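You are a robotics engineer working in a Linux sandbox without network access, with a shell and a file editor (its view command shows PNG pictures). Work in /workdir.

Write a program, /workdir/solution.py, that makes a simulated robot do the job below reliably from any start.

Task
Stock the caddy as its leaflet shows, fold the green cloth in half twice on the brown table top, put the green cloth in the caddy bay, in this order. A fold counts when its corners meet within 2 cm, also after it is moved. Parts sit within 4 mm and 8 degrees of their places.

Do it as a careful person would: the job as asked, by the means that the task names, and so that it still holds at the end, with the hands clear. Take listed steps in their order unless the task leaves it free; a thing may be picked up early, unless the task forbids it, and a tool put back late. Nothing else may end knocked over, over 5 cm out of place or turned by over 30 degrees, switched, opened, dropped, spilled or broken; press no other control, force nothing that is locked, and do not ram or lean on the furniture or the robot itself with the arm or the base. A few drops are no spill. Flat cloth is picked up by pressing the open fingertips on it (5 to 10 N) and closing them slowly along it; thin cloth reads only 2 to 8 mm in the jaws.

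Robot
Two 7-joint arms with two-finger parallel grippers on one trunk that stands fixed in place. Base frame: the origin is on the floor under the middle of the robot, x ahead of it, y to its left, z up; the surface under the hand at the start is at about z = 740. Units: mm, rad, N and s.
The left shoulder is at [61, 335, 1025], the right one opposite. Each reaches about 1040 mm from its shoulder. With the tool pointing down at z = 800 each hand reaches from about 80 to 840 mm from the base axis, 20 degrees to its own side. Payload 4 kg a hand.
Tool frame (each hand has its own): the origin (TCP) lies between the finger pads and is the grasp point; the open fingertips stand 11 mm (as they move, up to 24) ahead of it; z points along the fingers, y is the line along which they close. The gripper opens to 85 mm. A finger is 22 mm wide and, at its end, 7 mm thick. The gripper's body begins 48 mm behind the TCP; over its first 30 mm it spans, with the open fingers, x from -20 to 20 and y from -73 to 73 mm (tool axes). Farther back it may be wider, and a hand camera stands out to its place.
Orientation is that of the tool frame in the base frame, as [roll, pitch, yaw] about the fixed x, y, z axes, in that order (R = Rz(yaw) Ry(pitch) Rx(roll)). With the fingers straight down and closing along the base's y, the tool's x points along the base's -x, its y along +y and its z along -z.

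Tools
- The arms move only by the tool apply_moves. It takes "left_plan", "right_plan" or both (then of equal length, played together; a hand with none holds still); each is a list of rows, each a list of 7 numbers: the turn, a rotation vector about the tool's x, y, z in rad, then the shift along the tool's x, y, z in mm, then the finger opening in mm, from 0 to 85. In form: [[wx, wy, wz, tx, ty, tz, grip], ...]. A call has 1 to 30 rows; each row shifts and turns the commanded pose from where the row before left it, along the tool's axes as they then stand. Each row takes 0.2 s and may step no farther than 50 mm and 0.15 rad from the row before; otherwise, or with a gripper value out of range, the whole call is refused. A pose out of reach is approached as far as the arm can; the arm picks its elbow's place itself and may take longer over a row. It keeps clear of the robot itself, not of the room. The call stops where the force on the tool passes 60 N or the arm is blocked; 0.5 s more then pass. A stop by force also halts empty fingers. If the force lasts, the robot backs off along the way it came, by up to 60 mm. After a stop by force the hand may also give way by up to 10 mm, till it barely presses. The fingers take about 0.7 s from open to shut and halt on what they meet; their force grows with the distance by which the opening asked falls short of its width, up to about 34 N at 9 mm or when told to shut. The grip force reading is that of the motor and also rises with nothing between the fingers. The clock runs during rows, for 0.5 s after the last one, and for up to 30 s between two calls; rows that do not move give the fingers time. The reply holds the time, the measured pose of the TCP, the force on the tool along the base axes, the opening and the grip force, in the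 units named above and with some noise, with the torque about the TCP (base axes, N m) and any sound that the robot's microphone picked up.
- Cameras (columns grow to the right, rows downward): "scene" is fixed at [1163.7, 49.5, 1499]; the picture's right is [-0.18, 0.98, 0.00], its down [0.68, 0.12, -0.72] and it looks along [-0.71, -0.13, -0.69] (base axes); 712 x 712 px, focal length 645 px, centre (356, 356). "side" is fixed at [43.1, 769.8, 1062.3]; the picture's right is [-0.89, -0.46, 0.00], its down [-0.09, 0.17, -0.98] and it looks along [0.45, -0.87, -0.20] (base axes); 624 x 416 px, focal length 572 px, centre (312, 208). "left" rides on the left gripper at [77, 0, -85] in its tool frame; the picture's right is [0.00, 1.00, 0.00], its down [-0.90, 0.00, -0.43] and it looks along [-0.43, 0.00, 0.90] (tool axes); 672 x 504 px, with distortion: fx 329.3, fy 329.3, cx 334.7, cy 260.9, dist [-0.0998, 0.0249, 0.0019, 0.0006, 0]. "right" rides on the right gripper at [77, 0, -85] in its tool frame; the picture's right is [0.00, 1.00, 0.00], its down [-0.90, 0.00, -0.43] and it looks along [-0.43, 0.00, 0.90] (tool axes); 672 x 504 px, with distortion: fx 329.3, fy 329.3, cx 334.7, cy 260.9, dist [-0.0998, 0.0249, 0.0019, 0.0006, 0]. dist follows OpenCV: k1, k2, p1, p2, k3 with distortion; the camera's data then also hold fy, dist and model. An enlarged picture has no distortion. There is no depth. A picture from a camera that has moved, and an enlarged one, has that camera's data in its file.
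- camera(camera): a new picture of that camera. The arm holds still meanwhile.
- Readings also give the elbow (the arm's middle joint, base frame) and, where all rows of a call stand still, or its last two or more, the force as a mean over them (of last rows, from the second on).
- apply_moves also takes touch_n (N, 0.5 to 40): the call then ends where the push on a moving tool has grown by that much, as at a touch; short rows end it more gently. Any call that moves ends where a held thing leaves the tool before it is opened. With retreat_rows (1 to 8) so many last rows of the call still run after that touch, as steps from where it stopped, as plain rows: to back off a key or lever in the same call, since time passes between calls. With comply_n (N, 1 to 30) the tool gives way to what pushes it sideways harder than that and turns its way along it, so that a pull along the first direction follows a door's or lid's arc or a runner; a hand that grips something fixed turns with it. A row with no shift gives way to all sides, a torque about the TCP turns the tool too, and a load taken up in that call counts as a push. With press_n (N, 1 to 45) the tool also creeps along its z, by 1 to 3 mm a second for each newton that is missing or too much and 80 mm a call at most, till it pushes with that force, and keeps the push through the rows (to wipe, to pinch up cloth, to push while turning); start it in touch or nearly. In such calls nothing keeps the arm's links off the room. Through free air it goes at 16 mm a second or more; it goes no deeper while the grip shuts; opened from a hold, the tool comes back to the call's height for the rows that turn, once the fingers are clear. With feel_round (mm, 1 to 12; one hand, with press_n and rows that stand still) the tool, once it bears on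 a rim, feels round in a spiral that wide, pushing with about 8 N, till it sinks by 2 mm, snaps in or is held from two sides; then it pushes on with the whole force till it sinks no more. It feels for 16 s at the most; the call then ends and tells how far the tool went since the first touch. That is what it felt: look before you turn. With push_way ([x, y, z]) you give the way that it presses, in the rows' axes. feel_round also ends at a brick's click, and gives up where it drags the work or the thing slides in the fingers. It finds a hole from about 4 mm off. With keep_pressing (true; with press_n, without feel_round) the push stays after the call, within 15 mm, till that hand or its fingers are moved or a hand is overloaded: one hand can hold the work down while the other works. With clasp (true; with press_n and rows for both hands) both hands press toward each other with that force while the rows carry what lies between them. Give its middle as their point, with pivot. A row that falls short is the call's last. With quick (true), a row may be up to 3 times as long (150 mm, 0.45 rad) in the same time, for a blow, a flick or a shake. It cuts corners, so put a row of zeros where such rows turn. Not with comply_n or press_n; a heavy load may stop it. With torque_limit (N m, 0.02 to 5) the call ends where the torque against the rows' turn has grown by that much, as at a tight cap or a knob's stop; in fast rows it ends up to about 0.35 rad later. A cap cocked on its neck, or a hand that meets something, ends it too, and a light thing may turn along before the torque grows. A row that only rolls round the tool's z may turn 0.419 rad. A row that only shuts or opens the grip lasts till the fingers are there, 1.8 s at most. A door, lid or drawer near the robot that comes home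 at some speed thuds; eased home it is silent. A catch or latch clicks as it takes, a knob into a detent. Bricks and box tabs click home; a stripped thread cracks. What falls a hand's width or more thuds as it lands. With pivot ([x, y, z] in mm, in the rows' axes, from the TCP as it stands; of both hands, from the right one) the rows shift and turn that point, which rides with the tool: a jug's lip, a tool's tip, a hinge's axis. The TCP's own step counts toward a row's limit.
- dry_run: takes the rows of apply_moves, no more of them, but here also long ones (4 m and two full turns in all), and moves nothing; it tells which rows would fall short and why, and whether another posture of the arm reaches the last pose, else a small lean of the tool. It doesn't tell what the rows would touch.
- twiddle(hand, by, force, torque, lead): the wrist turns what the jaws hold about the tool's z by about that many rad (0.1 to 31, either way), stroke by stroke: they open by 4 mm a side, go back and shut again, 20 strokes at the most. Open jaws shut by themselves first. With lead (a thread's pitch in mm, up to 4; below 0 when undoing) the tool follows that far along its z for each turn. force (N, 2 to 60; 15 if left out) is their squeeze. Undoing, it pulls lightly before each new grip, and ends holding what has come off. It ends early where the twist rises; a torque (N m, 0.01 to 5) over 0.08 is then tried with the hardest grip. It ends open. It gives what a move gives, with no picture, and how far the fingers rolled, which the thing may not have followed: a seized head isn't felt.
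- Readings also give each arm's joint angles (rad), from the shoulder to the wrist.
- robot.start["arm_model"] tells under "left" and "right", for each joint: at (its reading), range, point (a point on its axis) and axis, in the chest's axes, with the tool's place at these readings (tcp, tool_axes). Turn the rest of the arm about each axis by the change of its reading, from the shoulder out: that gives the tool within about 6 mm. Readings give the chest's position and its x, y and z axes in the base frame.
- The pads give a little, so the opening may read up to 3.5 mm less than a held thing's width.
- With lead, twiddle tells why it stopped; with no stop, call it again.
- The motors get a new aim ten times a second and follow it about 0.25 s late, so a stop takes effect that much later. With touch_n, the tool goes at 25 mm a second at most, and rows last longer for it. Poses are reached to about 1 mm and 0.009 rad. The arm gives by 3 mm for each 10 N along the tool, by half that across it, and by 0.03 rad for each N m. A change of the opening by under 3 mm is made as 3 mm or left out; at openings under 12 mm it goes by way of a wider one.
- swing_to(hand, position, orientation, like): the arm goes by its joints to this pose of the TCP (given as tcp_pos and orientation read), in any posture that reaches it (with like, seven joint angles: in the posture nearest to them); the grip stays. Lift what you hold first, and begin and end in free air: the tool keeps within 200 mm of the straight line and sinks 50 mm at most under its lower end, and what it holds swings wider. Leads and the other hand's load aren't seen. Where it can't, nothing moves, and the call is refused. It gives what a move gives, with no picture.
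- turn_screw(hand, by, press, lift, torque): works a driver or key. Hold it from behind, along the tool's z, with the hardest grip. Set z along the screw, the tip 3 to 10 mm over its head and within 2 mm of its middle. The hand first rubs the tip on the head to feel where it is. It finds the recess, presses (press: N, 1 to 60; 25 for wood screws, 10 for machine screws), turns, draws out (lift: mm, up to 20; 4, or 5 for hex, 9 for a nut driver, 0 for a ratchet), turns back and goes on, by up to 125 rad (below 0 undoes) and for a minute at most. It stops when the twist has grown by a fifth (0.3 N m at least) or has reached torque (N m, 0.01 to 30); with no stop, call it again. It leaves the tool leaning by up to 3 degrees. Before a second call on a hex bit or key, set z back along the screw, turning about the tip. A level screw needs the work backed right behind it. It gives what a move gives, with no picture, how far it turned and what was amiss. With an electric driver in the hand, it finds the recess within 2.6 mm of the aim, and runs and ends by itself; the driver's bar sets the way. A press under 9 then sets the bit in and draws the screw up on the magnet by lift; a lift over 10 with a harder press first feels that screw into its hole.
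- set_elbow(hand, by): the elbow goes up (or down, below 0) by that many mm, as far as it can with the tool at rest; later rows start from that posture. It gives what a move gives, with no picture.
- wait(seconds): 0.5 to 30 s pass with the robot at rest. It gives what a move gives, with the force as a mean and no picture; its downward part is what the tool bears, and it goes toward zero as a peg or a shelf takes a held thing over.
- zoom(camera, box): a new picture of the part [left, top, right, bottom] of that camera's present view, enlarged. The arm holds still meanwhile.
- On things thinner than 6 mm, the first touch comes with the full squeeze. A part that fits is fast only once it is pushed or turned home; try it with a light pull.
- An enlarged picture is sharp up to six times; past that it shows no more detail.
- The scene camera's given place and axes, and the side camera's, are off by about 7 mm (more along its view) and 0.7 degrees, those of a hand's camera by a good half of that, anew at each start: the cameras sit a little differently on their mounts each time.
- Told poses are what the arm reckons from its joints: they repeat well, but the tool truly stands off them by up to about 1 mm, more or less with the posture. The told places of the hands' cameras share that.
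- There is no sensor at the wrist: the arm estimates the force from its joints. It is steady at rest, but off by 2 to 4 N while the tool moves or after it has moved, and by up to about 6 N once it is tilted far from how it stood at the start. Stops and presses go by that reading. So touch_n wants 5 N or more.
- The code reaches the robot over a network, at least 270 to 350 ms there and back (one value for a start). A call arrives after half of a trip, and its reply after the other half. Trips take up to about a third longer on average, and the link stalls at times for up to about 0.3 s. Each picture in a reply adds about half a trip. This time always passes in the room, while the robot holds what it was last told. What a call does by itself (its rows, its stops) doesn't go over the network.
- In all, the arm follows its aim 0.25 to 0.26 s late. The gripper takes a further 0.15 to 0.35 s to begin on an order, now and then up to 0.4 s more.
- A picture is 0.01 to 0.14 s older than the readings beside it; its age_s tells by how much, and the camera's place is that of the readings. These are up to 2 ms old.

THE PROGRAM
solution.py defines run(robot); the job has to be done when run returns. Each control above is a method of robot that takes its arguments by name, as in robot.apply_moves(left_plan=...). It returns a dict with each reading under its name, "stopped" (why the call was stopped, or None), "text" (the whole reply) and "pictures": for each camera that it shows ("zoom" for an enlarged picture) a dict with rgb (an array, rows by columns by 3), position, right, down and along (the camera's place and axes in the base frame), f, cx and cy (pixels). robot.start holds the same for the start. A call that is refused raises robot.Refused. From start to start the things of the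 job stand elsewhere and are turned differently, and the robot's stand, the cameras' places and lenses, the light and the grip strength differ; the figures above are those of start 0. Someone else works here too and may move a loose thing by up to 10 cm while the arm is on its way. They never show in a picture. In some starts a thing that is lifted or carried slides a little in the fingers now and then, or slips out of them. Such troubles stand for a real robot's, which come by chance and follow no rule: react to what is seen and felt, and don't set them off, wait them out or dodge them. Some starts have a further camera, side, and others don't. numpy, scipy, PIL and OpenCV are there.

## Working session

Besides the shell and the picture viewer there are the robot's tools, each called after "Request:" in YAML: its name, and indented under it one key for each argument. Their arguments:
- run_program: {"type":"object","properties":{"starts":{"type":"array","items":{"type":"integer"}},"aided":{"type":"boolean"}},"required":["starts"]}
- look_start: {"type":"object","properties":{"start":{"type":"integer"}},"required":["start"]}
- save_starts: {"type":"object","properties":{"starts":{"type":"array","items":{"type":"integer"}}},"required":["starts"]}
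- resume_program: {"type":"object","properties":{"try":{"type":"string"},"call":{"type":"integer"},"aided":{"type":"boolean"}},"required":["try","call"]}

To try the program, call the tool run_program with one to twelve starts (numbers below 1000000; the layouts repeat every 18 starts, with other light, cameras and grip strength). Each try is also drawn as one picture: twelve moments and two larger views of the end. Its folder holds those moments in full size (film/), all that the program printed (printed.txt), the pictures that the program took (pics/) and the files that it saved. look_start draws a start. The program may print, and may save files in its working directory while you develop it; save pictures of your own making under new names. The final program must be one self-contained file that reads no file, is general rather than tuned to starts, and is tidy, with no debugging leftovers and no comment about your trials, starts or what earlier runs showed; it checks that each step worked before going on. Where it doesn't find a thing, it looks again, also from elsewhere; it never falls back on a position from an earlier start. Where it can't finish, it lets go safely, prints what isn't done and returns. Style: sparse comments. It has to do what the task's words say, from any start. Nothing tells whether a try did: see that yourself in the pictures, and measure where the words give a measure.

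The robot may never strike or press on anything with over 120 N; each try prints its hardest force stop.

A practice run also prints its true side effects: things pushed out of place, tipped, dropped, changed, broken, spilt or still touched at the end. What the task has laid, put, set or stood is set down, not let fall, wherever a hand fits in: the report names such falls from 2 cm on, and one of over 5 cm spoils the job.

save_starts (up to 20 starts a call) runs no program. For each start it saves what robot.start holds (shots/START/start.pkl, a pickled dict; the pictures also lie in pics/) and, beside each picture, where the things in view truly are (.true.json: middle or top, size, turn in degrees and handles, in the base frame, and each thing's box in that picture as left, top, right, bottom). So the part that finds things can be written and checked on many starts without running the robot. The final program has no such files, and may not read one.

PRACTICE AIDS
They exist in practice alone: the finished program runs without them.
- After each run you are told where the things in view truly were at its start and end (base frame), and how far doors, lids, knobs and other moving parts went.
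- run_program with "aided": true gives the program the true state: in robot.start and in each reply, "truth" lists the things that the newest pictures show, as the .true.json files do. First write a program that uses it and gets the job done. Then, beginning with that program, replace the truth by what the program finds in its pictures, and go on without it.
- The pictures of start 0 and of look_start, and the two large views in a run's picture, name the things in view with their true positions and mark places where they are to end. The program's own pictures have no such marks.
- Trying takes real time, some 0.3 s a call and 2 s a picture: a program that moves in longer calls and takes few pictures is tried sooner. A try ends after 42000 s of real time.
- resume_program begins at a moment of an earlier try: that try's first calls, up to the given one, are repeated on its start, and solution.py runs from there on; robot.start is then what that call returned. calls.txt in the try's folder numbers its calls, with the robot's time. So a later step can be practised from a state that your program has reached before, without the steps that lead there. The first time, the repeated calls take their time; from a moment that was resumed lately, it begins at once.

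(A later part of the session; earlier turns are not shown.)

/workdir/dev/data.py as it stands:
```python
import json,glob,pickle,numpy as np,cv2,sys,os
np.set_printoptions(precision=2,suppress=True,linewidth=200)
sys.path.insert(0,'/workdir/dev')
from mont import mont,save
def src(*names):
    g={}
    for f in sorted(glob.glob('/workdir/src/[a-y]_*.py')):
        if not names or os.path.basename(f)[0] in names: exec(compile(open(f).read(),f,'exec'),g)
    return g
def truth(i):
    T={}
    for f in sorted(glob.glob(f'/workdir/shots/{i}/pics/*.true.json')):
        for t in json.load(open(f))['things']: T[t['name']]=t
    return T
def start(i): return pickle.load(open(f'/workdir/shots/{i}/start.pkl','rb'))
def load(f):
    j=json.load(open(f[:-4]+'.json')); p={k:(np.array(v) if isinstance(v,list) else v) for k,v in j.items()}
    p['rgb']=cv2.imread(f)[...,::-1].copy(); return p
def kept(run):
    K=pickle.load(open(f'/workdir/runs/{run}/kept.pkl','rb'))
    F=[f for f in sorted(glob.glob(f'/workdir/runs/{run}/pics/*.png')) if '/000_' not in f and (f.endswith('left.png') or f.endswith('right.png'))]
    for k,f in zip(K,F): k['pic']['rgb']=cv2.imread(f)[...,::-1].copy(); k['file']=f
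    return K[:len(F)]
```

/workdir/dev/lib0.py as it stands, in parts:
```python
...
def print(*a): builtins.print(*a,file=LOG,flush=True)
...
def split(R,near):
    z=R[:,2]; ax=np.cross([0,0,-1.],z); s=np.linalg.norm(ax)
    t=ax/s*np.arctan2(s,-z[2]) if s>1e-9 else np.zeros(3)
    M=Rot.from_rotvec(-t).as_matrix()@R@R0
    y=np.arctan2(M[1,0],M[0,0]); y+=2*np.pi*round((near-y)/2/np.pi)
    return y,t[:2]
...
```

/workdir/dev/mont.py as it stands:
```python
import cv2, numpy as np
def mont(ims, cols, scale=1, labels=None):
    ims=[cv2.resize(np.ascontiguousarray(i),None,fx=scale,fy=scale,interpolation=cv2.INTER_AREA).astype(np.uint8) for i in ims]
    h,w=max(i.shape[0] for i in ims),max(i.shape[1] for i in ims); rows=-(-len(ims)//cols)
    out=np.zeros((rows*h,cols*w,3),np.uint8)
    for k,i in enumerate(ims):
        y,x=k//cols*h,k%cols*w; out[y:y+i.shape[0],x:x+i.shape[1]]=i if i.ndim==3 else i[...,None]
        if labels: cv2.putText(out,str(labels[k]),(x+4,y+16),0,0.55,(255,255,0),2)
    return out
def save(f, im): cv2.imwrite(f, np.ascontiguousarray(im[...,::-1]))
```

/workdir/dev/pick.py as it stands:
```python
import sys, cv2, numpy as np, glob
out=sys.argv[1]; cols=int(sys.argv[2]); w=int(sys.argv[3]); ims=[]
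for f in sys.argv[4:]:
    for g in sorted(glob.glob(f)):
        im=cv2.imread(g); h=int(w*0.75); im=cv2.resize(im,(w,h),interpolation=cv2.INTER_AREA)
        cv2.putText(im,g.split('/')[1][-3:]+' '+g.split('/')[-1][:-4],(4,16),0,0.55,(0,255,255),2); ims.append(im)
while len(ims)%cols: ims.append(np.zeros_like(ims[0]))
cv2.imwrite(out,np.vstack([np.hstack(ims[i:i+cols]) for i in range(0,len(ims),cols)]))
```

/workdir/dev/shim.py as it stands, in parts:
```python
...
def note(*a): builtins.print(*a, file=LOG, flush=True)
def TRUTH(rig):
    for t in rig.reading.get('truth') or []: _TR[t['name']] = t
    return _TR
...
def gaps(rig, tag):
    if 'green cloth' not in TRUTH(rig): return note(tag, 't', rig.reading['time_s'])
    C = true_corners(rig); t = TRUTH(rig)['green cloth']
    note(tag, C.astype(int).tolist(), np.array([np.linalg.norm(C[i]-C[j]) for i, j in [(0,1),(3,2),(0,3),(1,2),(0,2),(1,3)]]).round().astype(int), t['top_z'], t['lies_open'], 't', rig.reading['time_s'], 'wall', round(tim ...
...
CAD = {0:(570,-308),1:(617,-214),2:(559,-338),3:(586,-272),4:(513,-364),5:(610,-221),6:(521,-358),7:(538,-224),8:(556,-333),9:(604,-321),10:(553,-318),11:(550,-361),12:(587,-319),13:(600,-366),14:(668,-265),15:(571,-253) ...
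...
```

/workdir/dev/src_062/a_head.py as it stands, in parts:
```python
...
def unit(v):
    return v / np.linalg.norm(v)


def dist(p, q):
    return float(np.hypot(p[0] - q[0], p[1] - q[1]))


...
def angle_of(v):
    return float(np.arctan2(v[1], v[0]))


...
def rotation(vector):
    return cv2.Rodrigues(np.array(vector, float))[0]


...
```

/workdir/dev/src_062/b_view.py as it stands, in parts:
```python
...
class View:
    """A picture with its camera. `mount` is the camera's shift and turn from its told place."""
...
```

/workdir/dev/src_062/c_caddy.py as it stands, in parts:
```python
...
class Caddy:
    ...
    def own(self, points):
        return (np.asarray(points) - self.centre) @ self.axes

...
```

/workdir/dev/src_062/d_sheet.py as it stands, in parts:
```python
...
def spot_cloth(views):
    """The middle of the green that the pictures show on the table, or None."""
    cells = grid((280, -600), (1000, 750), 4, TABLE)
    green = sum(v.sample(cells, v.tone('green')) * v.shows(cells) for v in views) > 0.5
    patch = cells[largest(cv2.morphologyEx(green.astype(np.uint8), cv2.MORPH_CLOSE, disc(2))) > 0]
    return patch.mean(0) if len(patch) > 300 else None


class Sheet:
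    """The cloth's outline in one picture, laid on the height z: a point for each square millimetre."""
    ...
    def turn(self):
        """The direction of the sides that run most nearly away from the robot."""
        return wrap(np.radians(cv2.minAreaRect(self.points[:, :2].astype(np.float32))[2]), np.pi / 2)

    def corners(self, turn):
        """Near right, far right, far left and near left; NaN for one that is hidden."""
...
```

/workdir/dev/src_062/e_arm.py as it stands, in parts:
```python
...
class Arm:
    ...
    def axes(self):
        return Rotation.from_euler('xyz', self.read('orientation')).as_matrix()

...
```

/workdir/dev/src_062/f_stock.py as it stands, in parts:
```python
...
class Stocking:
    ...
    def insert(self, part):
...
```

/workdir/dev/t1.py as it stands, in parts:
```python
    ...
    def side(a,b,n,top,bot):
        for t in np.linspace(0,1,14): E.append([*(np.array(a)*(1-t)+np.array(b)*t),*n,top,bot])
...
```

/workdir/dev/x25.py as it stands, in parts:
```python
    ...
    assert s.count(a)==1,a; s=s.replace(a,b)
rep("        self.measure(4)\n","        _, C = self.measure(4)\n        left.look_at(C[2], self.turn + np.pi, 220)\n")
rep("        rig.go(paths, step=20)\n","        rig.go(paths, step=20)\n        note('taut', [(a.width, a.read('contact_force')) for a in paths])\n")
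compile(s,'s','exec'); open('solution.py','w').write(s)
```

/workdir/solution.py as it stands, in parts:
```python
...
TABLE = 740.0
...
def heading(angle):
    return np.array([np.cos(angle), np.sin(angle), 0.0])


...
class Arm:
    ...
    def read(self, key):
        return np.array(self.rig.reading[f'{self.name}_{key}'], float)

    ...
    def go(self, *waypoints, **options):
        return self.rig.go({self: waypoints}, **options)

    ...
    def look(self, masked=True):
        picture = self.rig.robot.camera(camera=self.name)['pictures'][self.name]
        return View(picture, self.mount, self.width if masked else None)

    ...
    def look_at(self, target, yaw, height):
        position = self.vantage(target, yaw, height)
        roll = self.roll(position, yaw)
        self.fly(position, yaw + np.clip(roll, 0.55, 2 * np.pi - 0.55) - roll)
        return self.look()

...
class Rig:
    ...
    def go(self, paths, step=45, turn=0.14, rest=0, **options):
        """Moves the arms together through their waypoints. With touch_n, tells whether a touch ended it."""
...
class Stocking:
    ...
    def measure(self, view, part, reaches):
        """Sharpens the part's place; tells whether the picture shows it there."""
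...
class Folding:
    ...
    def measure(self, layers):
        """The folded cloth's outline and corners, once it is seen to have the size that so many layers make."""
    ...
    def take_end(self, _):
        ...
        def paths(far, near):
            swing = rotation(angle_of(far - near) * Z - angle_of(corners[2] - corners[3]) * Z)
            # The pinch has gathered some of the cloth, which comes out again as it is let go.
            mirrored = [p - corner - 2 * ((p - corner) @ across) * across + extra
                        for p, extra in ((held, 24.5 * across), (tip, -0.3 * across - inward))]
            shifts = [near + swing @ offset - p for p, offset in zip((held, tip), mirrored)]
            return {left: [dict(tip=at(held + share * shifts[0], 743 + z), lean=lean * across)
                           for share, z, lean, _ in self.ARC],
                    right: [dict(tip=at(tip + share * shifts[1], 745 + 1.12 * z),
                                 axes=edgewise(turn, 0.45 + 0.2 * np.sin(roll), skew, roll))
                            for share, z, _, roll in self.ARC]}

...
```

```bash
cd /workdir; cat > dev/t133.py <<'E'
import sys; sys.path.insert(0,'dev')
from data import *
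g=src(); g['note']=lambda *a:None; globals().update(g)
POOL={int(l.split()[1]):list(map(float,l.split()[3:])) for l in open('dev/pool.txt') if l[:1]=='0'}
D=pickle.load(open('dev/t132.pkl','rb')); rows=[];ims=[];lab=[]
for r,d in D.items():
    fs,k,mount=d['files'],d['mid'],d['mount']; n=int(r[-3:])
    v0=View(load(fs[k-1]),mount,85); s0=Sheet(v0,spot_cloth([v0]),744); C=s0.corners(s0.turn())
    across=unit(C[2]-C[1]); inward=np.cross(across,Z)
    v=View(load(fs[k]),mount); side=C[2:]
    seen=Sheet(v,side.mean(0),744,125).corners(s0.turn())[2:]
    sw=angle_of(seen[0]-seen[1])-angle_of(C[2]-C[3]); a2=rotation(sw*Z)@across; i2=np.cross(a2,Z)
    s=Sheet(v,seen[0]-150*a2,744,140); P=s.points; own=np.c_[(P-seen[0])@a2,(P-seen[0])@i2]
    m=(own[:,1]>-25); A=-np.sort(own[m,0])[:40].mean()
    q=own[m][np.argsort(own[m,0])[:40]].mean(0)
    rr,dd,al=v.axes.T; tz=0.902*al-0.431*dd; tx=-0.902*dd-0.431*al
    tip=v.told-77*tx+(85+24)*tz; F=-(tip-seen[0])@a2
    # pile on the table
    v1=View(load(fs[k+1]),mount,85); s1=Sheet(v1,spot_cloth([v1]),744); C1=s1.corners(s0.turn())
    Lp=(C1[2]-C1[1])@a2; Ln=(C1[3]-C1[0])@a2; drag=(C1[2]-seen[0])@a2; dragi=(C1[2]-seen[0])@i2
    cr,ow,u,ss=POOL[n][:4]
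    rows.append([int(r[5:8]),n,cr,u,ss,A,q[1],F,(tip-seen[0])@i2,Lp,Ln,drag,dragi,np.degrees(sw),dist(C[2],C[1]),(seen[0]-C[2])@across,(C[2]-C[3])@across])
    print(r[5:8],n,'%2d'%(n%18),' '.join('%6.1f'%x for x in rows[-1][2:]))
R=np.array(rows); np.save('dev/t133.npy',R)
names='cr u s A Ai F Fi Lp Ln drag dragi sw len shift shear'.split()
print('          ',' '.join('%6s'%x for x in names)); print('mean      ',' '.join('%6.1f'%x for x in R[:,2:].mean(0))); print('sd        ',' '.join('%6.1f'%x for x in R[:,2:].std(0)))
aim={54:(3.5,2.5),55:(3.5,0),58:(-1.5,0),59:(0,0),62:(0,0)}
au=np.array([aim[r][0] for r in R[:,0]]); as_=np.array([aim[r][1] for r in R[:,0]])
y=R[:,2]-0.77*au+0.93*as_; S=R[:,4]-as_; U=R[:,3]-au
for nm,t in (('cr',y),('s',S),('u',U)): print('corr %-5s'%nm,' '.join('%6.2f'%np.corrcoef(t,R[:,j])[0,1] for j in range(2,R.shape[1])))
E
time python3 dev/t133.py
```

```text
054 486  0   16.2    2.9    7.2  219.6  -19.8  150.0  -17.6  180.6  182.1    1.1    0.8   -3.8  366.8   -9.6   12.5
054 487  1   28.8    6.6    0.4  216.5  -20.8  155.4  -20.4  188.6  184.4    9.1   -3.9   -1.1  361.4   -4.2   10.6
054 488  2   18.2    0.9    5.5  218.8  -19.8  149.4  -18.2  181.3  183.3    1.7    1.9   -3.5  368.4  -13.2   12.8
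054 489  3   11.0   -2.2    1.3  219.3  -19.5  154.9  -14.8  170.7  188.2    3.8    1.7   -3.5  367.7   -8.1   13.0
054 490  4   19.2    1.5    5.0  218.4  -19.2  152.5  -15.6  184.2  185.7    7.8   -0.9   -2.9  367.7   -8.9   13.3
054 491  5   10.8   -1.8    6.7  220.0  -19.5  149.0  -17.4  178.2  187.3    3.0    1.2   -5.3  368.1  -13.9   13.3
054 492  6   14.5   -0.1    8.4  219.9  -19.0  149.5  -12.8  163.5  187.7   -0.1    1.8   -4.2  367.4  -10.1   12.0
054 493  7   11.0   -0.4    9.8  214.5  -19.5  153.4  -21.0  171.3  192.0    0.5    0.7   -1.9  366.3   -7.6   11.9
054 494  8   18.0   -0.3    8.1  217.8  -19.4  152.3  -17.3  177.6  185.9    3.6    1.3   -2.4  368.5   -8.5   13.0
054 495  9   21.5    5.0    9.3  215.2  -18.7  154.8  -22.5  174.7  181.2    7.2   -0.4   -0.9  368.4   -6.7   13.8
054 496 10   16.8   -0.2   10.6  217.9  -19.8  155.6  -18.2  178.0  182.6    2.6   -0.4   -2.2  368.9   -5.9   13.2
054 497 11   10.0    1.5   11.0  218.6  -19.9  151.7  -14.1  163.5  186.0    1.9    0.9   -3.9  367.9   -7.5   12.6
055 498 12   22.8    1.5    0.1  218.4  -19.2  151.7  -15.7  181.5  184.0    6.7   -1.7   -4.4  367.3  -10.9   12.1
055 499 13   15.0    0.4    3.5  218.9  -19.7  153.5  -15.6  181.7  183.0    3.1    1.1   -3.2  367.3   -9.0   12.6
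055 500 14   21.8    3.5    4.7  219.6  -20.1  148.4  -14.2  182.4  184.5    6.9   -1.0   -5.0  367.0  -14.0   12.1
055 501 15   14.5   -1.1    3.7  220.5  -19.7  150.4  -16.3  181.3  186.9    4.6    0.5   -4.8  369.8  -15.1   13.5
055 502 16   23.2    2.1    1.9  221.2  -19.5  153.3  -15.1  184.4  181.7    3.3    1.2   -3.1  367.6   -8.5   13.5
055 503 17   16.0    0.6    6.5  221.5  -18.9  155.1  -16.2  179.5  181.1    0.2    2.7   -2.9  368.3   -7.9   13.6
055 504  0   20.0    2.2    2.8  219.4  -19.4  156.0  -16.7  182.7  183.3    3.2    0.8   -2.2  367.6   -6.2   12.7
055 505  1   21.2    1.6    1.4  217.4  -21.1  153.8  -17.9  186.8  186.0    7.1   -1.4   -1.8  360.8   -4.7   10.9
055 506  2   18.2    1.9    6.9  220.8  -19.6  152.3  -12.0  176.9  186.1    2.2    0.7   -4.1  368.9  -10.6   13.0
055 507  3   15.8    3.2    6.9  218.4  -19.6  151.9  -15.5  166.1  187.5   -0.1    1.7   -3.8  366.7  -10.0   12.0
055 508  4   13.2   -1.1   -0.2  217.7  -20.1  151.3  -17.1  170.7  185.8    4.1    0.2   -4.3  366.7  -11.3   11.9
055 509  5   15.5    1.4    5.9  221.0  -19.5  150.8  -15.9  179.4  187.0    2.8    0.7   -4.4  368.0  -11.6   12.5
058 534 12    9.0   -2.8    5.9  219.3  -20.1  150.9  -18.6  165.3  188.3   -1.1    1.0   -4.3  366.4  -10.3   11.6
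058 535 13   18.0   -5.0    0.4  218.4  -19.9  151.8  -19.6  182.5  179.4    0.7    1.9   -3.4  367.3  -12.0   12.6
058 536 14   19.8   -0.4    1.5  219.6  -19.5  155.5  -15.6  181.5  186.0    8.1   -0.5   -2.7  369.2   -7.3   13.4
058 537 15    8.8   -6.6    4.6  220.9  -20.1  147.7  -17.4  171.4  189.0   -1.2    1.6   -5.2  367.8  -14.3   11.9
058 538 16   16.2   -5.1    5.4  220.6  -19.6  152.0  -16.2  174.8  184.1   -1.3    2.4   -3.2  367.1   -9.4   12.2
058 539 17   11.8   -4.2    6.1  208.5  -19.5  151.0  -17.6  180.9  183.6    1.2    1.7   -3.2  368.1  -10.4   13.1
058 540  0   12.0   -1.9    5.5  218.6  -19.6  154.9  -20.7  166.6  183.9    1.4    0.6   -3.0  367.1   -7.2   12.1
058 541  1   23.8   -2.0    0.1  217.7  -21.5  153.6  -16.7  186.1  184.5    7.7   -1.1   -2.3  362.1   -5.8   11.4
058 542  2   13.2   -3.7    5.2  220.2  -19.8  150.9  -18.0  177.6  185.5    0.4    1.7   -3.9  367.4  -10.0   12.0
058 543  3   14.8   -5.9    3.1  217.2  -19.5  152.8  -14.7  177.0  185.8    2.8    0.5   -4.0  368.0  -10.3   12.8
058 544  4   14.8   -4.6    3.1  220.9  -20.3  154.3  -21.3  180.4  179.2   -0.8    1.7   -2.9  368.0   -8.5   12.8
058 545  5    6.0   -6.2    5.5  220.0  -19.5  151.3  -18.2  164.3  186.8   -0.0    1.3   -4.8  367.9  -12.3   12.9
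059 552 12   14.8   -2.2    8.0  218.7  -19.5  149.2  -18.3  166.1  229.6   -0.5    2.1   -4.1  367.9  -12.4   13.1
059 553 13   12.2   -2.5    4.3  219.9  -19.9  152.9  -18.9  178.7  182.7    2.2    0.6   -3.1  366.4   -8.9   11.4
059 554 14   14.2   -5.1    5.4  219.5  -19.8  153.9  -21.0  178.5  180.3    0.2    1.7   -2.5  368.2  -10.0   12.7
059 556 16   16.2   -0.6    6.5  219.5  -20.2  151.4  -15.9  178.9  184.5    3.2    0.8   -3.8  367.4  -10.1   12.3
059 557 17   19.2   -0.6    7.7  219.3  -19.7  153.9  -24.8  177.1  181.4    1.8    0.9   -1.7  367.4   -7.7   11.7
059 558  0    9.8   -5.8    3.9  219.8  -20.1  148.6  -13.7  165.6  186.4    1.9    1.2   -5.1  366.9  -12.4   12.0
059 559  1   30.0   -6.9    6.4  218.0  -20.2  153.1  -21.0  161.8  184.5    0.8    1.6   -2.5  366.0   -8.7   13.3
059 562  4   16.0   -0.5    4.6  218.1  -20.3  151.3  -19.8  179.8  179.6    2.8    0.4   -3.0  366.1  -11.4   11.8
059 563  5   20.0   -4.2    3.8  217.9  -19.9  146.8  -15.9  180.0  186.1    1.9    0.6   -5.9  367.3  -16.2   12.3
059 572 14   12.2   -1.2    4.3  219.0  -19.3  147.8  -18.3  180.3  186.3    5.5    0.5   -4.2  367.8  -13.8   12.3
059 577  1    7.8   -4.1    7.9  219.6  -20.4  151.6  -17.9  166.3  183.4    3.2    1.6   -3.2  368.2   -9.8   12.9
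059 595  1   17.2    1.3    4.8  218.4  -19.9  154.4  -20.3  181.8  181.1    3.1    0.4   -2.5  367.8   -9.1   14.3
062 546  6   22.5    0.7    6.5  219.1  -19.9  150.1  -14.2  166.6  182.0   -0.2    3.0   -4.1  367.8  -11.4   12.8
062 547  7   13.0   -2.2    5.0  219.3  -19.7  149.7  -16.9  177.8  185.6   -0.9    2.1   -4.6  367.9  -12.1   12.9
062 548  8   28.8   -4.5    0.7  218.5  -19.5  155.0  -21.2  181.0  181.9    6.2   -0.4   -3.0  366.9   -8.9   12.4
062 549  9   14.2   -4.1    3.1  217.8  -19.4  149.9  -18.2  180.5  181.8    0.2    2.4   -3.9  366.8  -11.9   12.8
062 550 10   14.8   -3.1    5.1  219.5  -19.7  155.5  -17.1  166.5  182.9    0.6    2.7   -2.2  367.6   -6.8   12.5
062 551 11   24.5   -0.3    4.1  217.9  -19.2  155.6  -17.3  179.6  189.6    4.0   -0.2   -3.1  368.4   -7.5   12.9
062 555 15    6.5   -3.8    8.0  220.5  -20.5  152.7  -16.2  165.3  186.1   -1.8    1.5   -4.5  368.1   -9.7   12.2
062 560  2    9.2   -2.3    6.3  219.7  -20.1  151.3  -15.3  165.1  186.1    0.8    0.8   -4.1  366.8   -9.2   11.8
062 561  3   10.2   -3.1   10.5  221.7  -20.7  154.5  -17.6  170.1  188.2   -1.3    1.5   -3.5  367.8   -7.9   12.5
062 589 13   27.8   -2.0    0.1  218.4  -19.8  153.0  -21.3  182.2  182.2    2.3   -0.1   -2.4  367.4   -9.2   12.1
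062 590 14   16.8    2.0    6.3  220.8  -19.5  155.1  -19.8  178.9  183.1    2.1    1.5   -2.2  368.0   -8.0   12.5
062 613  1   25.5    0.2    2.0  219.4  -20.2  153.5  -18.4  183.9  186.6    2.8   -0.5   -3.7  366.4  -10.6   13.3
               cr      u      s      A     Ai      F     Fi     Lp     Ln   drag  dragi     sw    len  shift  shear
mean         16.4   -1.2    5.0  218.9  -19.8  152.2  -17.5  176.1  185.4    2.4    0.8   -3.4  367.3   -9.8   12.5
sd            5.6    3.0    2.8    1.9    0.5    2.3    2.5    7.0    6.3    2.7    1.2    1.1    1.5    2.5    0.7
corr cr      0.97   0.25  -0.43  -0.20  -0.07   0.32  -0.29   0.48  -0.16   0.47  -0.46   0.45  -0.33   0.29   0.02
corr s      -0.46  -0.08   0.93   0.10   0.12  -0.11   0.01  -0.57   0.21  -0.56   0.48  -0.09   0.41  -0.05   0.19
corr u       0.38   0.73  -0.04  -0.08  -0.04   0.27  -0.13   0.35  -0.08   0.37  -0.43   0.38  -0.22   0.35  -0.10
real	0m42.697s
user	0m38.883s
sys	0m5.026s
```

```bash
cd /workdir; cat dev/x20.py; cat dev/t85.py | head -40; cut -c1-200 runs/051_start449/log.txt | tail -25; ls runs/051_start449/pics | grep left.png | tr '\n' ' '
```

```text
import glob
s=''.join(open(f).read() for f in sorted(glob.glob('src/[a-y]_*.py')))+open('dev/shim.py').read()
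def rep(a,b):
    global s
    assert s.count(a)==1,a; s=s.replace(a,b)
rep("        self.pinch([left], inset + 21, 10, across)\n","        gaps(self.rig, 'arrived'); note('PLAN', across[:2].tolist(), middle[:2].tolist(), held[:2].tolist(), tip[:2].tolist(), start[:2].tolist(), corners[:, :2].round(1).tolist())\n        self.pinch([left], inset + 21, 10, across)\n        gaps(self.rig, 'pinched')\n")
rep("        widths = [*np.linspace(opening, 12","        gaps(self.rig, 'pressed'); note('  at', *[a.position for a in arms])\n        widths = [*np.linspace(opening, 12")
rep("        self.rig.play(plans, press_n=force)\n","        self.rig.play(plans, press_n=force)\n        gaps(self.rig, 'closed'); note('  at', *[a.position for a in arms])\n")
rep("""        across = heading(turn + np.pi / 2)
        rig.go(paths, step=20)
""","""        across = heading(turn + np.pi / 2)
        for k in range(7):
            rig.go({a: p[k:k + 1] for a, p in paths.items()}, step=20)
            gaps(rig, f'arc{k}'); note('  miss', *[a.position + 24 * a.axes[:, 2] - p[k]['tip'] for a, p in paths.items()], left.read('contact_force'), right.read('contact_force'))
            if k in (1, 3, 5, 6): left.look()
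""")
rep("        right.go(dict(grip=16, by=2 * Z), rest=2)\n","        gaps(rig, 'leftoff'); left.look()\n        right.go(dict(grip=16, by=2 * Z), rest=2)\n        gaps(rig, 'opened')\n")
compile(s,'s','exec'); open('solution.py','w').write(s)
import sys,glob,re,ast,numpy as np
np.set_printoptions(precision=0,suppress=True,linewidth=220)
for r in sorted(glob.glob(f'runs/{sys.argv[1]}_*')):
    L=open(r+'/log.txt').read().splitlines()
    P=[l for l in L if l.startswith('PLAN')]
    if not P: continue
    v=ast.literal_eval('['+P[-1][5:].replace('] [','], [')+']'); across=np.array(v[0]); inward=np.array([across[1],-across[0]]); middle=np.array(v[1])
    i0=max(i for i,l in enumerate(L[:L.index(P[-1])]) if l.startswith('clamped'))
    base=None; row=[]; top=[]
    for l in L[i0:]:
        m=re.match(r'(\w+) (\[\[.*\]\]) \[',l)
        if not m: continue
        C=np.array(ast.literal_eval(m[2]),float)[:,:2]; Q=np.c_[(C-middle)@inward,(C-middle)@across]
        b=Q[2:].mean(0)
        if base is None: base=b; row.append('base %4.1f,%5.1f top0 %4.1f,%6.1f |'%(*b,*Q[:2].mean(0)))
        elif m[1] not in ('pushed','hung','over','laid','bay','clamped'): row.append('%2.0f,%2.0f'%tuple(b-base))
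        if m[1] in ('down','leftoff','opened','fold2'): top.append('%s %4.1f,%4.1f'%(m[1],*(Q[:2].mean(0)-base)))
        if m[1]=='fold2': top.append('REL %4.1f,%4.1f'%tuple(Q[:2].mean(0)-b))
        if m[1]=='bay': d=C[:2].mean(0)-C[2:].mean(0); top.append('bay %4.1f,%4.1f'%(-d[1],d[0]))
    print(r[-3:],int(r[-3:])%18,*row); print('       ',' | '.join(top),[l.strip()[:9] for l in L if l.startswith('  off')])
print('arrived pressed closed pinched arc0..6 down leftoff opened fold2   (inward, across)')
opened [[355, 162, 756], [364, 157, 755], [370, 154, 741], [367, 148, 742]] [10  7 23 16 23 16] 771.0 0.27 t 208.5 wall 1218
fold2 [[355, 163, 741], [363, 157, 744], [370, 154, 741], [367, 148, 742]] [10  7 19  8 17 10] 770.0 0.27 t 210.1 wall 1228
seen 4 28966 [-18.1 241.  148.2 229.9 187.1 394.8  24.1 424.2]
STEP lay it in the bay t 226.4 wall 1261
seen 4 28981 [-17.8 240.8 148.2 229.6 187.3 394.7  23.8 424.1]
  overhang -19.8 -0.25
  slide [-34.4  10.2   0. ] z 754.8 [-1.  -0.7  5.6]
  slid [ 1.5 -0.3 10.5] [ 2.6 -0.7  7. ]
pushed [[304, 165, 730], [311, 162, 741], [318, 159, 738], [316, 152, 739]] [13  7 20  8 17 11] 770.0 0.28 t 239.8 wall 1330
seen 4 29462 [-29.4 240.3 134.2 261.9 138.4 434.4 -21.9 426.9]
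  overhang 23.4 -0.01
  unmoved 2779 0.885861 0.0
  jaws 4.3 32.3 [-1.3  1.6  3.9] [0.7 0.3 1.7] [-26.3 432.4 -18.3 426.4 -13.3 421.5 -12.2 415.5] [ -1.5 386.9 745.5]
clamped [[304, 168, 758], [312, 162, 758], [317, 157, 746], [318, 151, 752]] [10  9 23 14 21 14] 770.0 0.28 t 261.9 wall 1399
FLAP clamp [[45, -1, -28], [39, 2, -20], [34, -6, -11], [28, -1, -12]]
hung [[453, 136, 995], [455, 130, 988], [451, 126, 978], [452, 119, 980]] [ 9  7 23 11 20 14] 995.0 0.1 t 268.1 wall 1465
FLAP hung [[46, 2, -27], [40, 4, -20], [36, -1, -10], [29, 0, -12]]
  caddy [-0.2  0.6  0. ]
over [[616, -492, 995], [608, -492, 987], [607, -487, 977], [599, -488, 979]] [11  8 24 11 21 13] 995.0 0.1 t 276.5 wall 1563
FLAP over [[46, 5, -28], [38, 4, -20], [37, -2, -11], [29, -1, -12]]
laid [[678, -311, 786], [670, -315, 781], [666, -310, 765], [661, -316, 772]] [10 10 23 17 24 13] 786.0 0.24 t 283.5 wall 1650
FLAP laid [[46, 3, -27], [38, 4, -20], [34, -9, -9], [29, 0, -12]]
  force [0.1 1.6 4.1]
bay [[678, -288, 747], [670, -298, 750], [664, -297, 747], [658, -297, 748]] [13  6 22  7 17 12] 775.0 0.26 t 288.3 wall 1706
inbay 25830 1.0 [-80.3 -97.5   8. ] [101.3  75.    8. ]
000_left.png 073_left.png 076_left.png 079_left.png 083_left.png 100_left.png 102_left.png 118_left.png 121_left.png 125_left.png 128_left.png 130_left.png 134_left.png 144_left.png 146_left.png 156_left.png 
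```

```bash
cd /workdir; python3 dev/t85.py 051; for s in 449 450 455; do ls runs/051_start$s/pics/*left.png | tail -7 | head -3; done > /tmp/l.txt; python3 dev/pick.py dev/b.png 3 620 $(cat /tmp/l.txt)
```

```text
439 7 base  1.5,183.7 top0  2.7,-180.0 |  0, 0  0, 0  4,-4  4,-4  4,-4  6,-1  7,-0  7,-0  7,-0  6,-1  5,-1  5,-1  5,-1  5,-1  5,-1
        down  7.3,-7.5 | leftoff  3.6,-6.5 | opened -0.4,-4.1 | fold2 -1.1, 0.3 | REL -6.2, 1.0 | bay -3.0, 0.5 ['off -0.50']
441 9 base  0.4,184.2 top0 -1.5,-179.5 |  0, 0  1,-1  5,-4  5,-4  5,-4  6,-3  6,-2  6,-2  6,-2  6,-2  5,-1  5,-1  5,-1  5,-1  5,-1
        down  3.9,-9.0 | leftoff  3.9,-9.0 | opened  1.8,-4.8 | fold2  0.1,-3.5 | REL -5.2,-2.3 | bay  1.0, 1.5 ['off 0.668']
445 13 base  1.7,184.3 top0  2.1,-179.6 |  0, 0  0, 0  3,-4  3,-4  3,-4  5,-1  5,-1  5,-1  5,-1  5,-1  4,-0  4,-0  4,-0  5,-0  5,-0
        down  5.8,-8.2 | leftoff  5.8,-8.2 | opened  3.7,-4.0 | fold2  1.9,-2.2 | REL -2.7,-1.9 | bay  3.0, 3.0 ['off 0.512']
449 17 base -0.1,181.6 top0 -3.1,-181.8 |  0, 0  0, 0  3,-4  6,-7  6,-7  9,-3  9,-2 10,-1 10,-1 10,-1  8,-2  8,-2  7,-2  7,-2  7,-2
        down  2.6,-3.6 | leftoff -0.7,-2.1 | opened -2.8, 5.1 | fold2 -3.4, 5.5 | REL -10.8, 7.4 | bay -4.0,13.0 ['off -0.14']
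450 0 base  1.5,183.8 top0 -0.2,-180.0 |  0, 0  0,-1  5,-6  5,-6  5,-6  8,-2  8,-1  8,-1  8,-1  8,-1  7,-1  7,-1  7,-2  7,-1  7,-1
        down  6.3,-7.6 | leftoff  2.3,-8.2 | opened -2.2,-2.4 | fold2 -3.8,-1.6 | REL -11.1,-0.2 | bay -8.0, 3.5 ['off -1.02']
451 1 base -0.5,181.9 top0 -0.4,-180.8 |  0, 0  0, 0 -0,-1 -0,-1 -0,-1  2, 2  2, 2  2, 2  2, 2 -1, 2 -6, 1 -6, 1 -7,-0 -7,-0 -7,-0
        down  7.2,-6.9 | leftoff  0.1,-3.5 | opened -2.6,-2.5 | fold2 -4.9,-0.8 | REL  1.6,-0.7 | bay  5.5, 2.0 ['off -0.93']
452 2 base  1.0,180.9 top0 -5.0,-182.0 |  0, 0  0, 0  4,-3  4,-3  4,-3  7, 0  7, 1  7, 1  7, 1  7, 1  7, 1  7, 1  7, 1  7, 1  7, 1
        down  1.6,-3.8 | leftoff -2.0,-3.3 | opened -4.4, 5.4 | fold2 -6.3, 5.1 | REL -13.3, 4.1 | bay -6.0, 9.5 ['off 0.176']
455 5 base  2.4,183.4 top0 -3.9,-180.2 |  0, 0  0,-1  7,-7  7,-7  7,-7 10,-2 11,-0 11,-0 11,-0 11,-0 11, 0 11, 0 11,-0 11, 0 12, 0
        down  1.4,-9.4 | leftoff -5.1,-6.8 | opened -5.7, 0.7 | fold2 -7.5, 3.0 | REL -19.1, 2.8 | bay -13.5, 4.5 ['off -1.95']
457 7 base -0.5,180.5 top0 -4.3,-182.8 |  0, 0  0, 0  4,-3  4,-3  4,-3  7, 1  8, 2  8, 2  8, 2  7, 2  6, 3  6, 3  6, 3  6, 3  6, 3
        down  4.0,-2.9 | leftoff -0.0,-3.0 | opened -0.2, 4.5 | fold2 -2.0, 6.3 | REL -8.1, 3.2 | bay  1.5,11.5 ['off -0.82']
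469 1 base -1.1,182.9 top0 -1.6,-180.0 |  0, 0  0, 0  1,-3  1,-3  1,-3  3,-1  3,-1  3,-1  3,-1  3,-1  3,-1  3,-1  3,-1  3,-1  3,-1
        down  9.1,-9.7 | leftoff -0.6,-6.2 | opened  0.1,-0.5 | fold2 -1.2, 1.3 | REL -3.8, 1.9 | bay  3.0, 5.5 ['off -1.01']
473 5 base -1.6,180.6 top0 -2.9,-183.1 |  0, 0  0, 0  4,-3  4,-3  4,-3  7, 0  7, 0  7, 0  7, 0  7, 0  6, 1  6, 1  5, 1  6, 1  6, 1
        down  7.7,-3.8 | leftoff  2.9,-2.1 | opened  1.6, 5.3 | fold2  0.7, 7.7 | REL -5.2, 6.7 | bay -0.5, 8.0 ['off -0.15']
arrived pressed closed pinched arc0..6 down leftoff opened fold2   (inward, across)
```

View /workdir/dev/b.png

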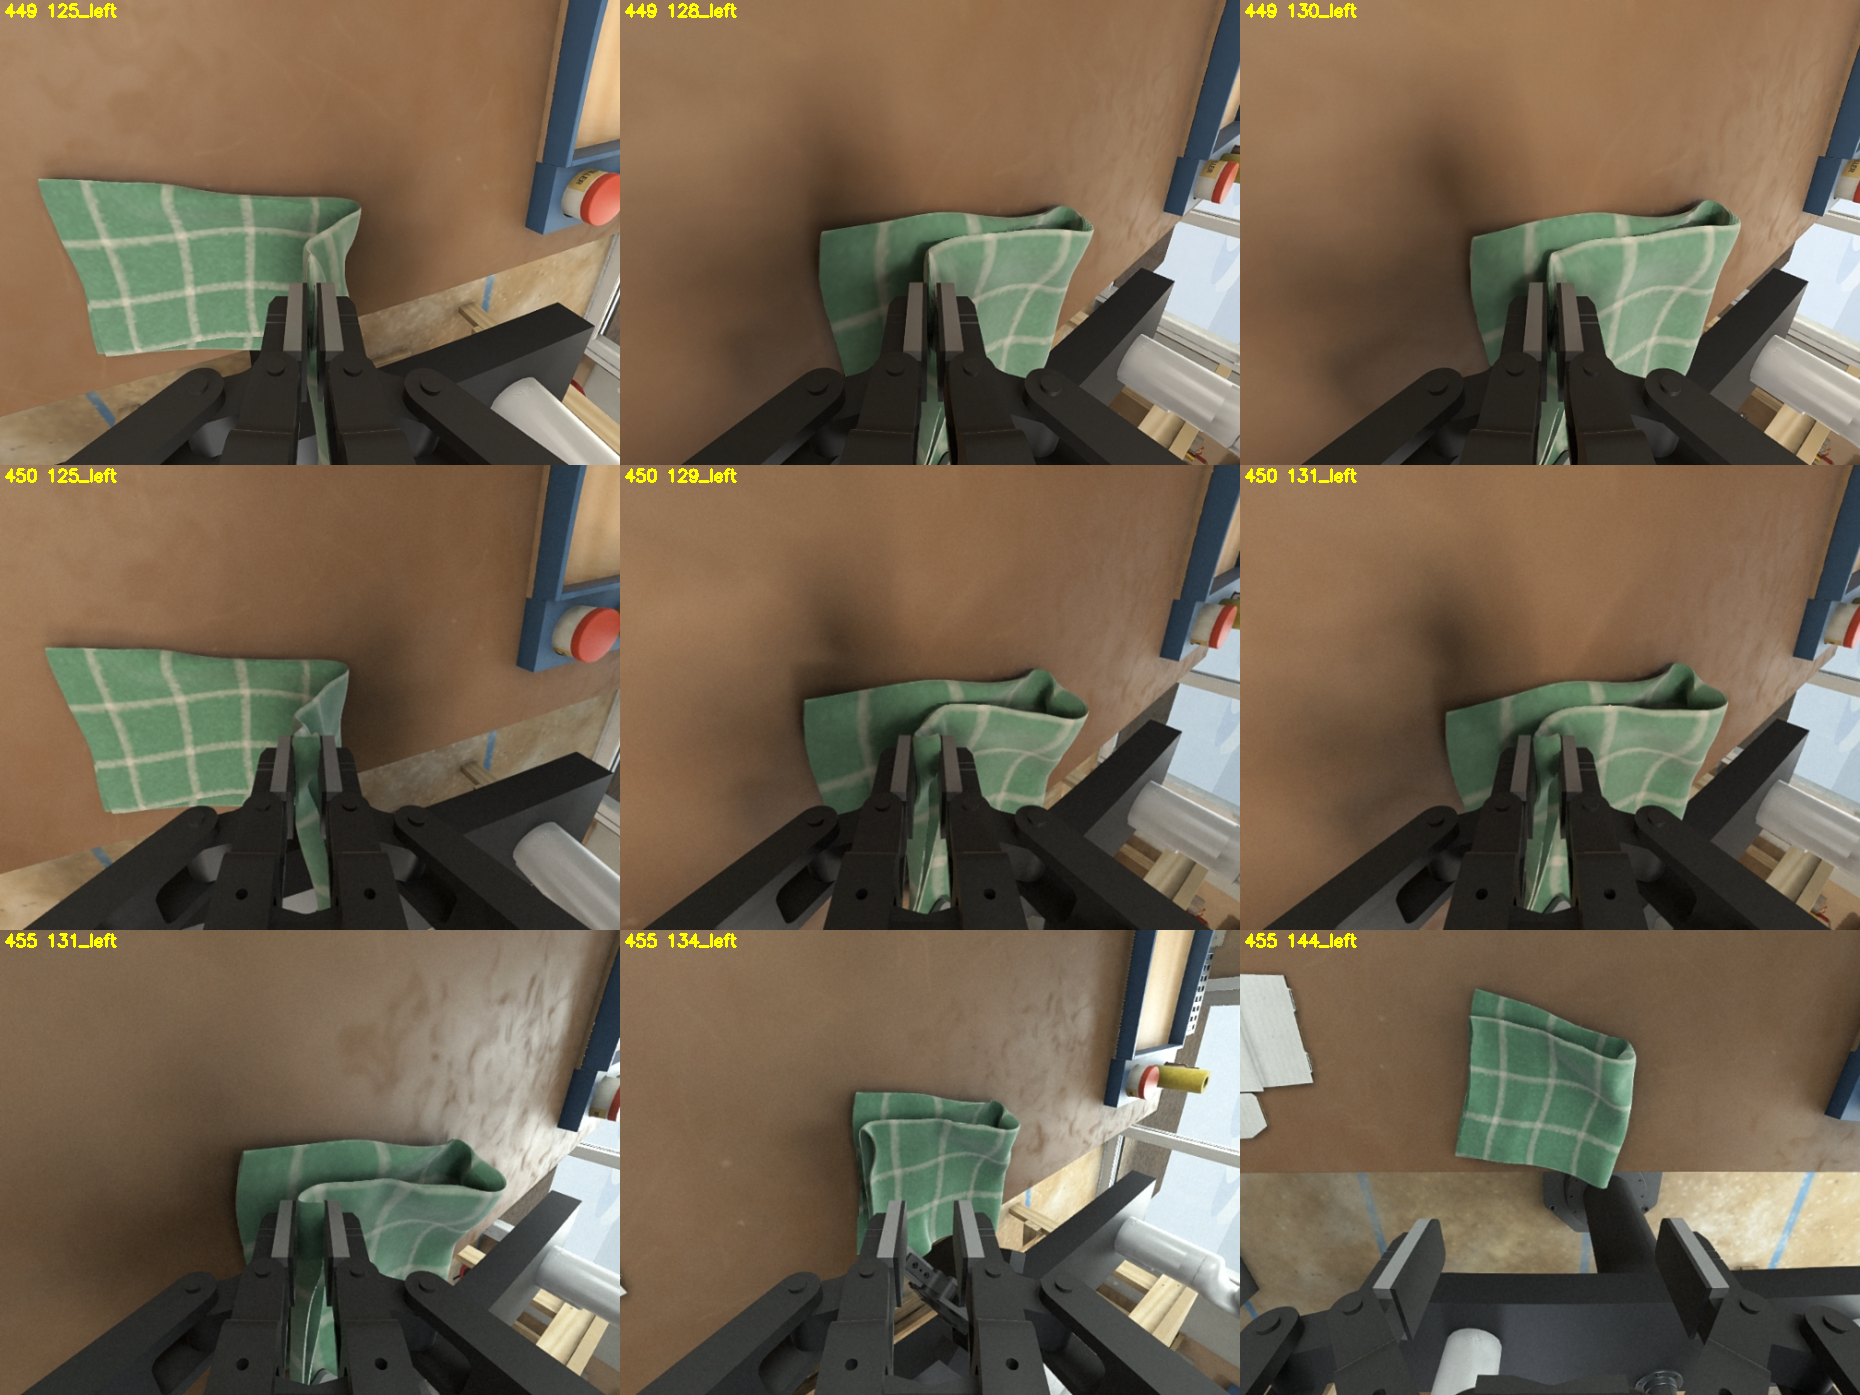

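```bash
cd /workdir; cat > dev/t134.py <<'E'
import sys; sys.path.insert(0,'dev')
from data import *
g=src(); g['note']=lambda *a:None; globals().update(g)
for r in sorted(glob.glob('runs/051_*')):
    K=[k for k in kept(r[5:]) if k['hand']=='left']
    low=[i for i,k in enumerate(K) if k['pos'][2]<790]
    if not low: continue
    e=low[-1]; V=lambda i,gr=None:View(K[i]['pic'],K[i]['mount'],gr)
    v0=V(e-4,85); s0=Sheet(v0,spot_cloth([v0]),744); t=s0.turn()+0.17; C=s0.corners(t); across=unit(C[2]-C[1]); inward=np.cross(across,Z)
    out=[]
    for i in (e-2,e-1,e,e+1):
        c=Sheet(V(i),C[2:].mean(0),744,125).corners(t)[2]; out.append(c)
    v=V(e+2,85); out.append(Sheet(v,spot_cloth([v]),744).corners(t)[2])
    print(r[-3:],*['%5.1f,%5.1f |'%((c-out[0])@across,(c-out[0])@inward) for c in out[1:]])
print('arc5 arc6 leftoff measure  (across, inward)')
E
python3 dev/t134.py; grep -n "def second_fold" -A32 src/g_fold.py; grep -n "def paths" -B22 -A16 src/g_fold.py | grep -n dev
```

```text
260:    def second_fold(self):
261-        """Turns the strip's right end over onto its left end."""
262-        rig, left, right = self.rig, self.rig.left, self.rig.right
263-        corners, paths = self.retried(self.take_end)
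264-        turn, side = angle_of(corners[2] - corners[1]) - np.pi / 2, corners[2:]
265-        across = heading(turn + np.pi / 2)
266-        rig.go({arm: path[:4] for arm, path in paths(*side).items()}, step=20)
267-        # Pinching and lifting drag the lower half along a little: aim at where it lies now.
268-        seen = Sheet(left.look(masked=False), side.mean(0), TABLE + 4, 125).corners(self.turn)[2:]
269-        gaps(rig, 'arc3'); note('  seen', seen - side, dist(*seen) - dist(*side))  #dev
270-        if abs(dist(*seen) - dist(*side)) < 8 and dist(seen[1], side[1]) < 60:
271-            side = seen
272-        rig.go({arm: path[4:] for arm, path in paths(*side).items()}, step=20)
273-        gaps(rig, 'down')  #dev
274-        left.go(dict(grip=20))
275-        left.go(dict(by=35 * across + 15 * Z), dict(by=10 * across + 100 * Z), step=15)
276-        right.go(dict(grip=16, by=2 * Z), rest=2)
277-        right.go(dict(by=10 * across - 32 * heading(turn) + 12 * Z), step=10)
278-        gaps(rig, 'fold2'); right.look()  #dev
279-        up = self.point(-10, 70 - self.origin[1], 880)
280-        right.go(dict(by=60 * Z),
281-                 *[dict(tip=up, axes=edgewise(turn, 1.35 - 0.17 * k, 0, 0.7 * k)) for k in (3, 2, 1, 0)])
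282-        right.park()
283-        self.measure(4)
284-
285-    def take_pile(self, left_over):
286-        """The right hand clamps all four layers near the corners. Gives the fingertips' place and the hand's skew."""
287-        arm, more = self.rig.right, 3 * (left_over < 3)
288-        sheet, _, point = self.bring_out(4, self.INSET, 0, 22 + more, 32 + more)
289-        self.rig.left.park()
290-        skew = np.arcsin(max(point[1] - 170, self.stocking.caddy.bay[0] - self.INSET - 570, 0) / 334)
291-        tip, _ = self.clamp(sheet, point, self.turn, skew)
292-        # Four layers read about 4 mm, a little less in a harder grip.
18:240-        note('PLAN', across[:2].tolist(), corner[:2].tolist(), held[:2].tolist(), tip[:2].tolist(), start[:2].tolist(), corners[:, :2].round(1).tolist())  #dev
29:251-            note('GOAL', (held + shifts[0])[:2].tolist(), (tip + shifts[1])[:2].tolist(), far[:2].tolist(), near[:2].tolist())  #dev
Traceback (most recent call last):
  File "/workdir/dev/t134.py", line 12, in <module>
    c=Sheet(V(i),C[2:].mean(0),744,125).corners(t)[2]; out.append(c)
      ~~~~~^^^^^^^^^^^^^^^^^^^^^^^^^^^^
  File "/workdir/src/d_sheet.py", line 29, in __init__
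    cells = grid(around - span, around + span, 1, z)
  File "/workdir/src/b_view.py", line 129, in grid
    x, y = np.meshgrid(np.arange(low[0], high[0], pitch), np.arange(low[1], high[1], pitch), indexing='ij')
                       ~~~~~~~~~^^^^^^^^^^^^^^^^^^^^^^^^
ValueError: arange: cannot compute length
```

```bash
cd /workdir; cat > dev/t134.py <<'E'
import sys; sys.path.insert(0,'dev')
from data import *
g=src(); g['note']=lambda *a:None; globals().update(g)
for r in sorted(glob.glob('runs/051_*')):
    K=[k for k in kept(r[5:]) if k['hand']=='left']
    low=[i for i,k in enumerate(K) if k['pos'][2]<790]
    if not low: continue
    e=low[-1]; V=lambda i,gr=None:View(K[i]['pic'],K[i]['mount'],gr)
    i0=max(i for i in range(e) if K[i]['pos'][2]>940)
    v0=V(i0,85); s0=Sheet(v0,spot_cloth([v0]),744); t=s0.turn()+0.17; C=s0.corners(t); across=unit(C[2]-C[1]); inward=np.cross(across,Z)
    out=[]
    for i in (e-2,e-1,e,e+1):
        c=Sheet(V(i),C[2:].mean(0),744,125).corners(t)[2]; out.append(c)
    v=V(e+2,85); out.append(Sheet(v,spot_cloth([v]),744).corners(t)[2])
    print(r[-3:],*['%5.1f,%5.1f |'%((c-out[0])@across,(c-out[0])@inward) for c in out[1:]])
print('arc5 arc6 leftoff measure  (across, inward)')
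E
python3 dev/t134.py
```

```text
439  -3.0, -1.5 |   1.8, -2.7 |   2.5, -1.2 |   5.3,  0.3 |
441  -2.4, -1.9 |   1.6, -3.5 |   1.0, -1.8 |   3.0,  0.7 |
445  -3.6, -2.2 |  -1.4, -3.5 |  -0.8, -0.8 |   1.1,  1.7 |
449  -3.9, -2.6 |   0.2, -2.4 |   0.8, -2.3 |   3.3, -0.5 |
450  -2.2, -1.3 |   3.0, -2.6 |   4.0, -1.0 |   6.6,  0.6 |
451   3.2, -5.4 |  12.4,-10.6 |  13.7, -9.1 |  15.9, -7.1 |
452  -3.8, -2.0 |  -1.3, -2.2 |  -0.6, -0.5 |   1.9,  2.0 |
455  -3.0, -0.7 |  -2.9, -0.9 |  -2.3,  0.1 |  -0.0,  1.4 |
457  -2.6, -2.5 |   2.7, -3.8 |   3.4, -2.8 |   5.0, -0.5 |
469  -2.5, -1.2 |   0.4, -2.6 |   0.9, -2.1 |   3.0, -0.4 |
473  -5.1, -3.1 |  -3.3, -3.9 |  -2.0, -1.1 |   0.0,  1.8 |
arc5 arc6 leftoff measure  (across, inward)
```

```bash
cd /workdir; cat > dev/x28.py <<'E'
import glob
s=''.join(open(f).read() for f in sorted(glob.glob('src/[a-y]_*.py')))+open('dev/shim.py').read()
def rep(a,b):
    global s
    assert s.count(a)==1,a; s=s.replace(a,b)
rep("for share, z, lean, _ in self.ARC],","for (share, _, lean, _), z in zip(self.ARC, variant(self.rig)[0])],")
rep("745 + 1.12 * z","745 + z")
rep("for share, z, _, roll in self.ARC]}","for (share, _, _, roll), z in zip(self.ARC, variant(self.rig)[1])]}")
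rep("""        rig.go({arm: path[4:] for arm, path in paths(*side).items()}, step=20)
""","""        rig.go({arm: path[4:] for arm, path in paths(*side).items()}, step=20)
        inward = heading(turn)
        def dragged():
            d = Sheet(left.look(masked=False), side.mean(0), TABLE + 4, 125).corners(self.turn)[2] - side[0]
            return d @ across + 3, d @ inward + 3
        a, b = dragged(); gaps(rig, 'end1'); note('DRAG', round(a, 1), round(b, 1), left.width)
        if 2.5 < a < 18:
            rig.go({arm: path[-1:] for arm, path in paths(side[0] + a * across + b * inward, side[1] + b * inward).items()}, step=5)
            a, b = dragged(); note('DRAG2', round(a, 1), round(b, 1))
""")
rep("        self.measure(4)\n","        _, C = self.measure(4)\n        left.look_at(C[2], self.turn + np.pi, 220)\n")
s+='''
LOW = [1.12 * z for z in (27, 82, 118, 118, 75, 27, 14)]
VARS = [((27, 92, 140, 152, 92, 27, 14), LOW),
        ((27, 92, 140, 152, 92, 27, 14), (30, 98, 145, 152, 92, 30, 15.7)),
        ((27, 95, 150, 168, 110, 32, 14), (30, 98, 145, 152, 95, 32, 15.7))]
def variant(rig):
    c = {t['name']: t for t in rig.robot.start['truth']}.get('blue caddy', TRUTH(rig)['blue caddy'])['centre']
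    k = min(CAD, key=lambda k: dist(CAD[k], c))
    v = 0 if k in (1, 12, 8, 11) else 1 if k in (4, 14, 13, 16) else 2
    note('VAR', k, v)
    return VARS[v]
'''
compile(s,'s','exec'); open('solution.py','w').write(s)
E
python3 dev/x28.py; grep -n "def paths" -A16 solution.py; python3 - <<'E'
import pickle,json,glob
print(json.load(open(sorted(glob.glob('/workdir/shots/1/pics/*scene.true.json'))[0]))['things'][0].keys())
E
```

```text
1498:        def paths(far, near):
1499-            swing = rotation(angle_of(far - near) * Z - angle_of(corners[2] - corners[3]) * Z)
1500-            # The pinch has gathered some of the cloth, which comes out again as it is let go.
1501-            mirrored = [p - corner - 2 * ((p - corner) @ across) * across + extra
1502-                        for p, extra in ((held, 24.5 * across), (tip, -0.3 * across - inward))]
1503-            shifts = [near + swing @ offset - p for p, offset in zip((held, tip), mirrored)]
1504-            note('GOAL', (held + shifts[0])[:2].tolist(), (tip + shifts[1])[:2].tolist(), far[:2].tolist(), near[:2].tolist())  #dev
1505-            return {left: [dict(tip=at(held + share * shifts[0], 743 + z), lean=lean * across)
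1506-                           for (share, _, lean, _), z in zip(self.ARC, variant(self.rig)[0])],
1507-                    right: [dict(tip=at(tip + share * shifts[1], 745 + z),
1508-                                 axes=edgewise(turn, 0.45 + 0.2 * np.sin(roll), skew, roll))
1509-                            for (share, _, _, roll), z in zip(self.ARC, variant(self.rig)[1])]}
1510-
1511-        return corners, paths
1512-
1513-    def second_fold(self):
1514-        """Turns the strip's right end over onto its left end."""
dict_keys(['name', 'centre', 'size', 'yaw', 'tilt', 'foot_top_z', 'box'])
```

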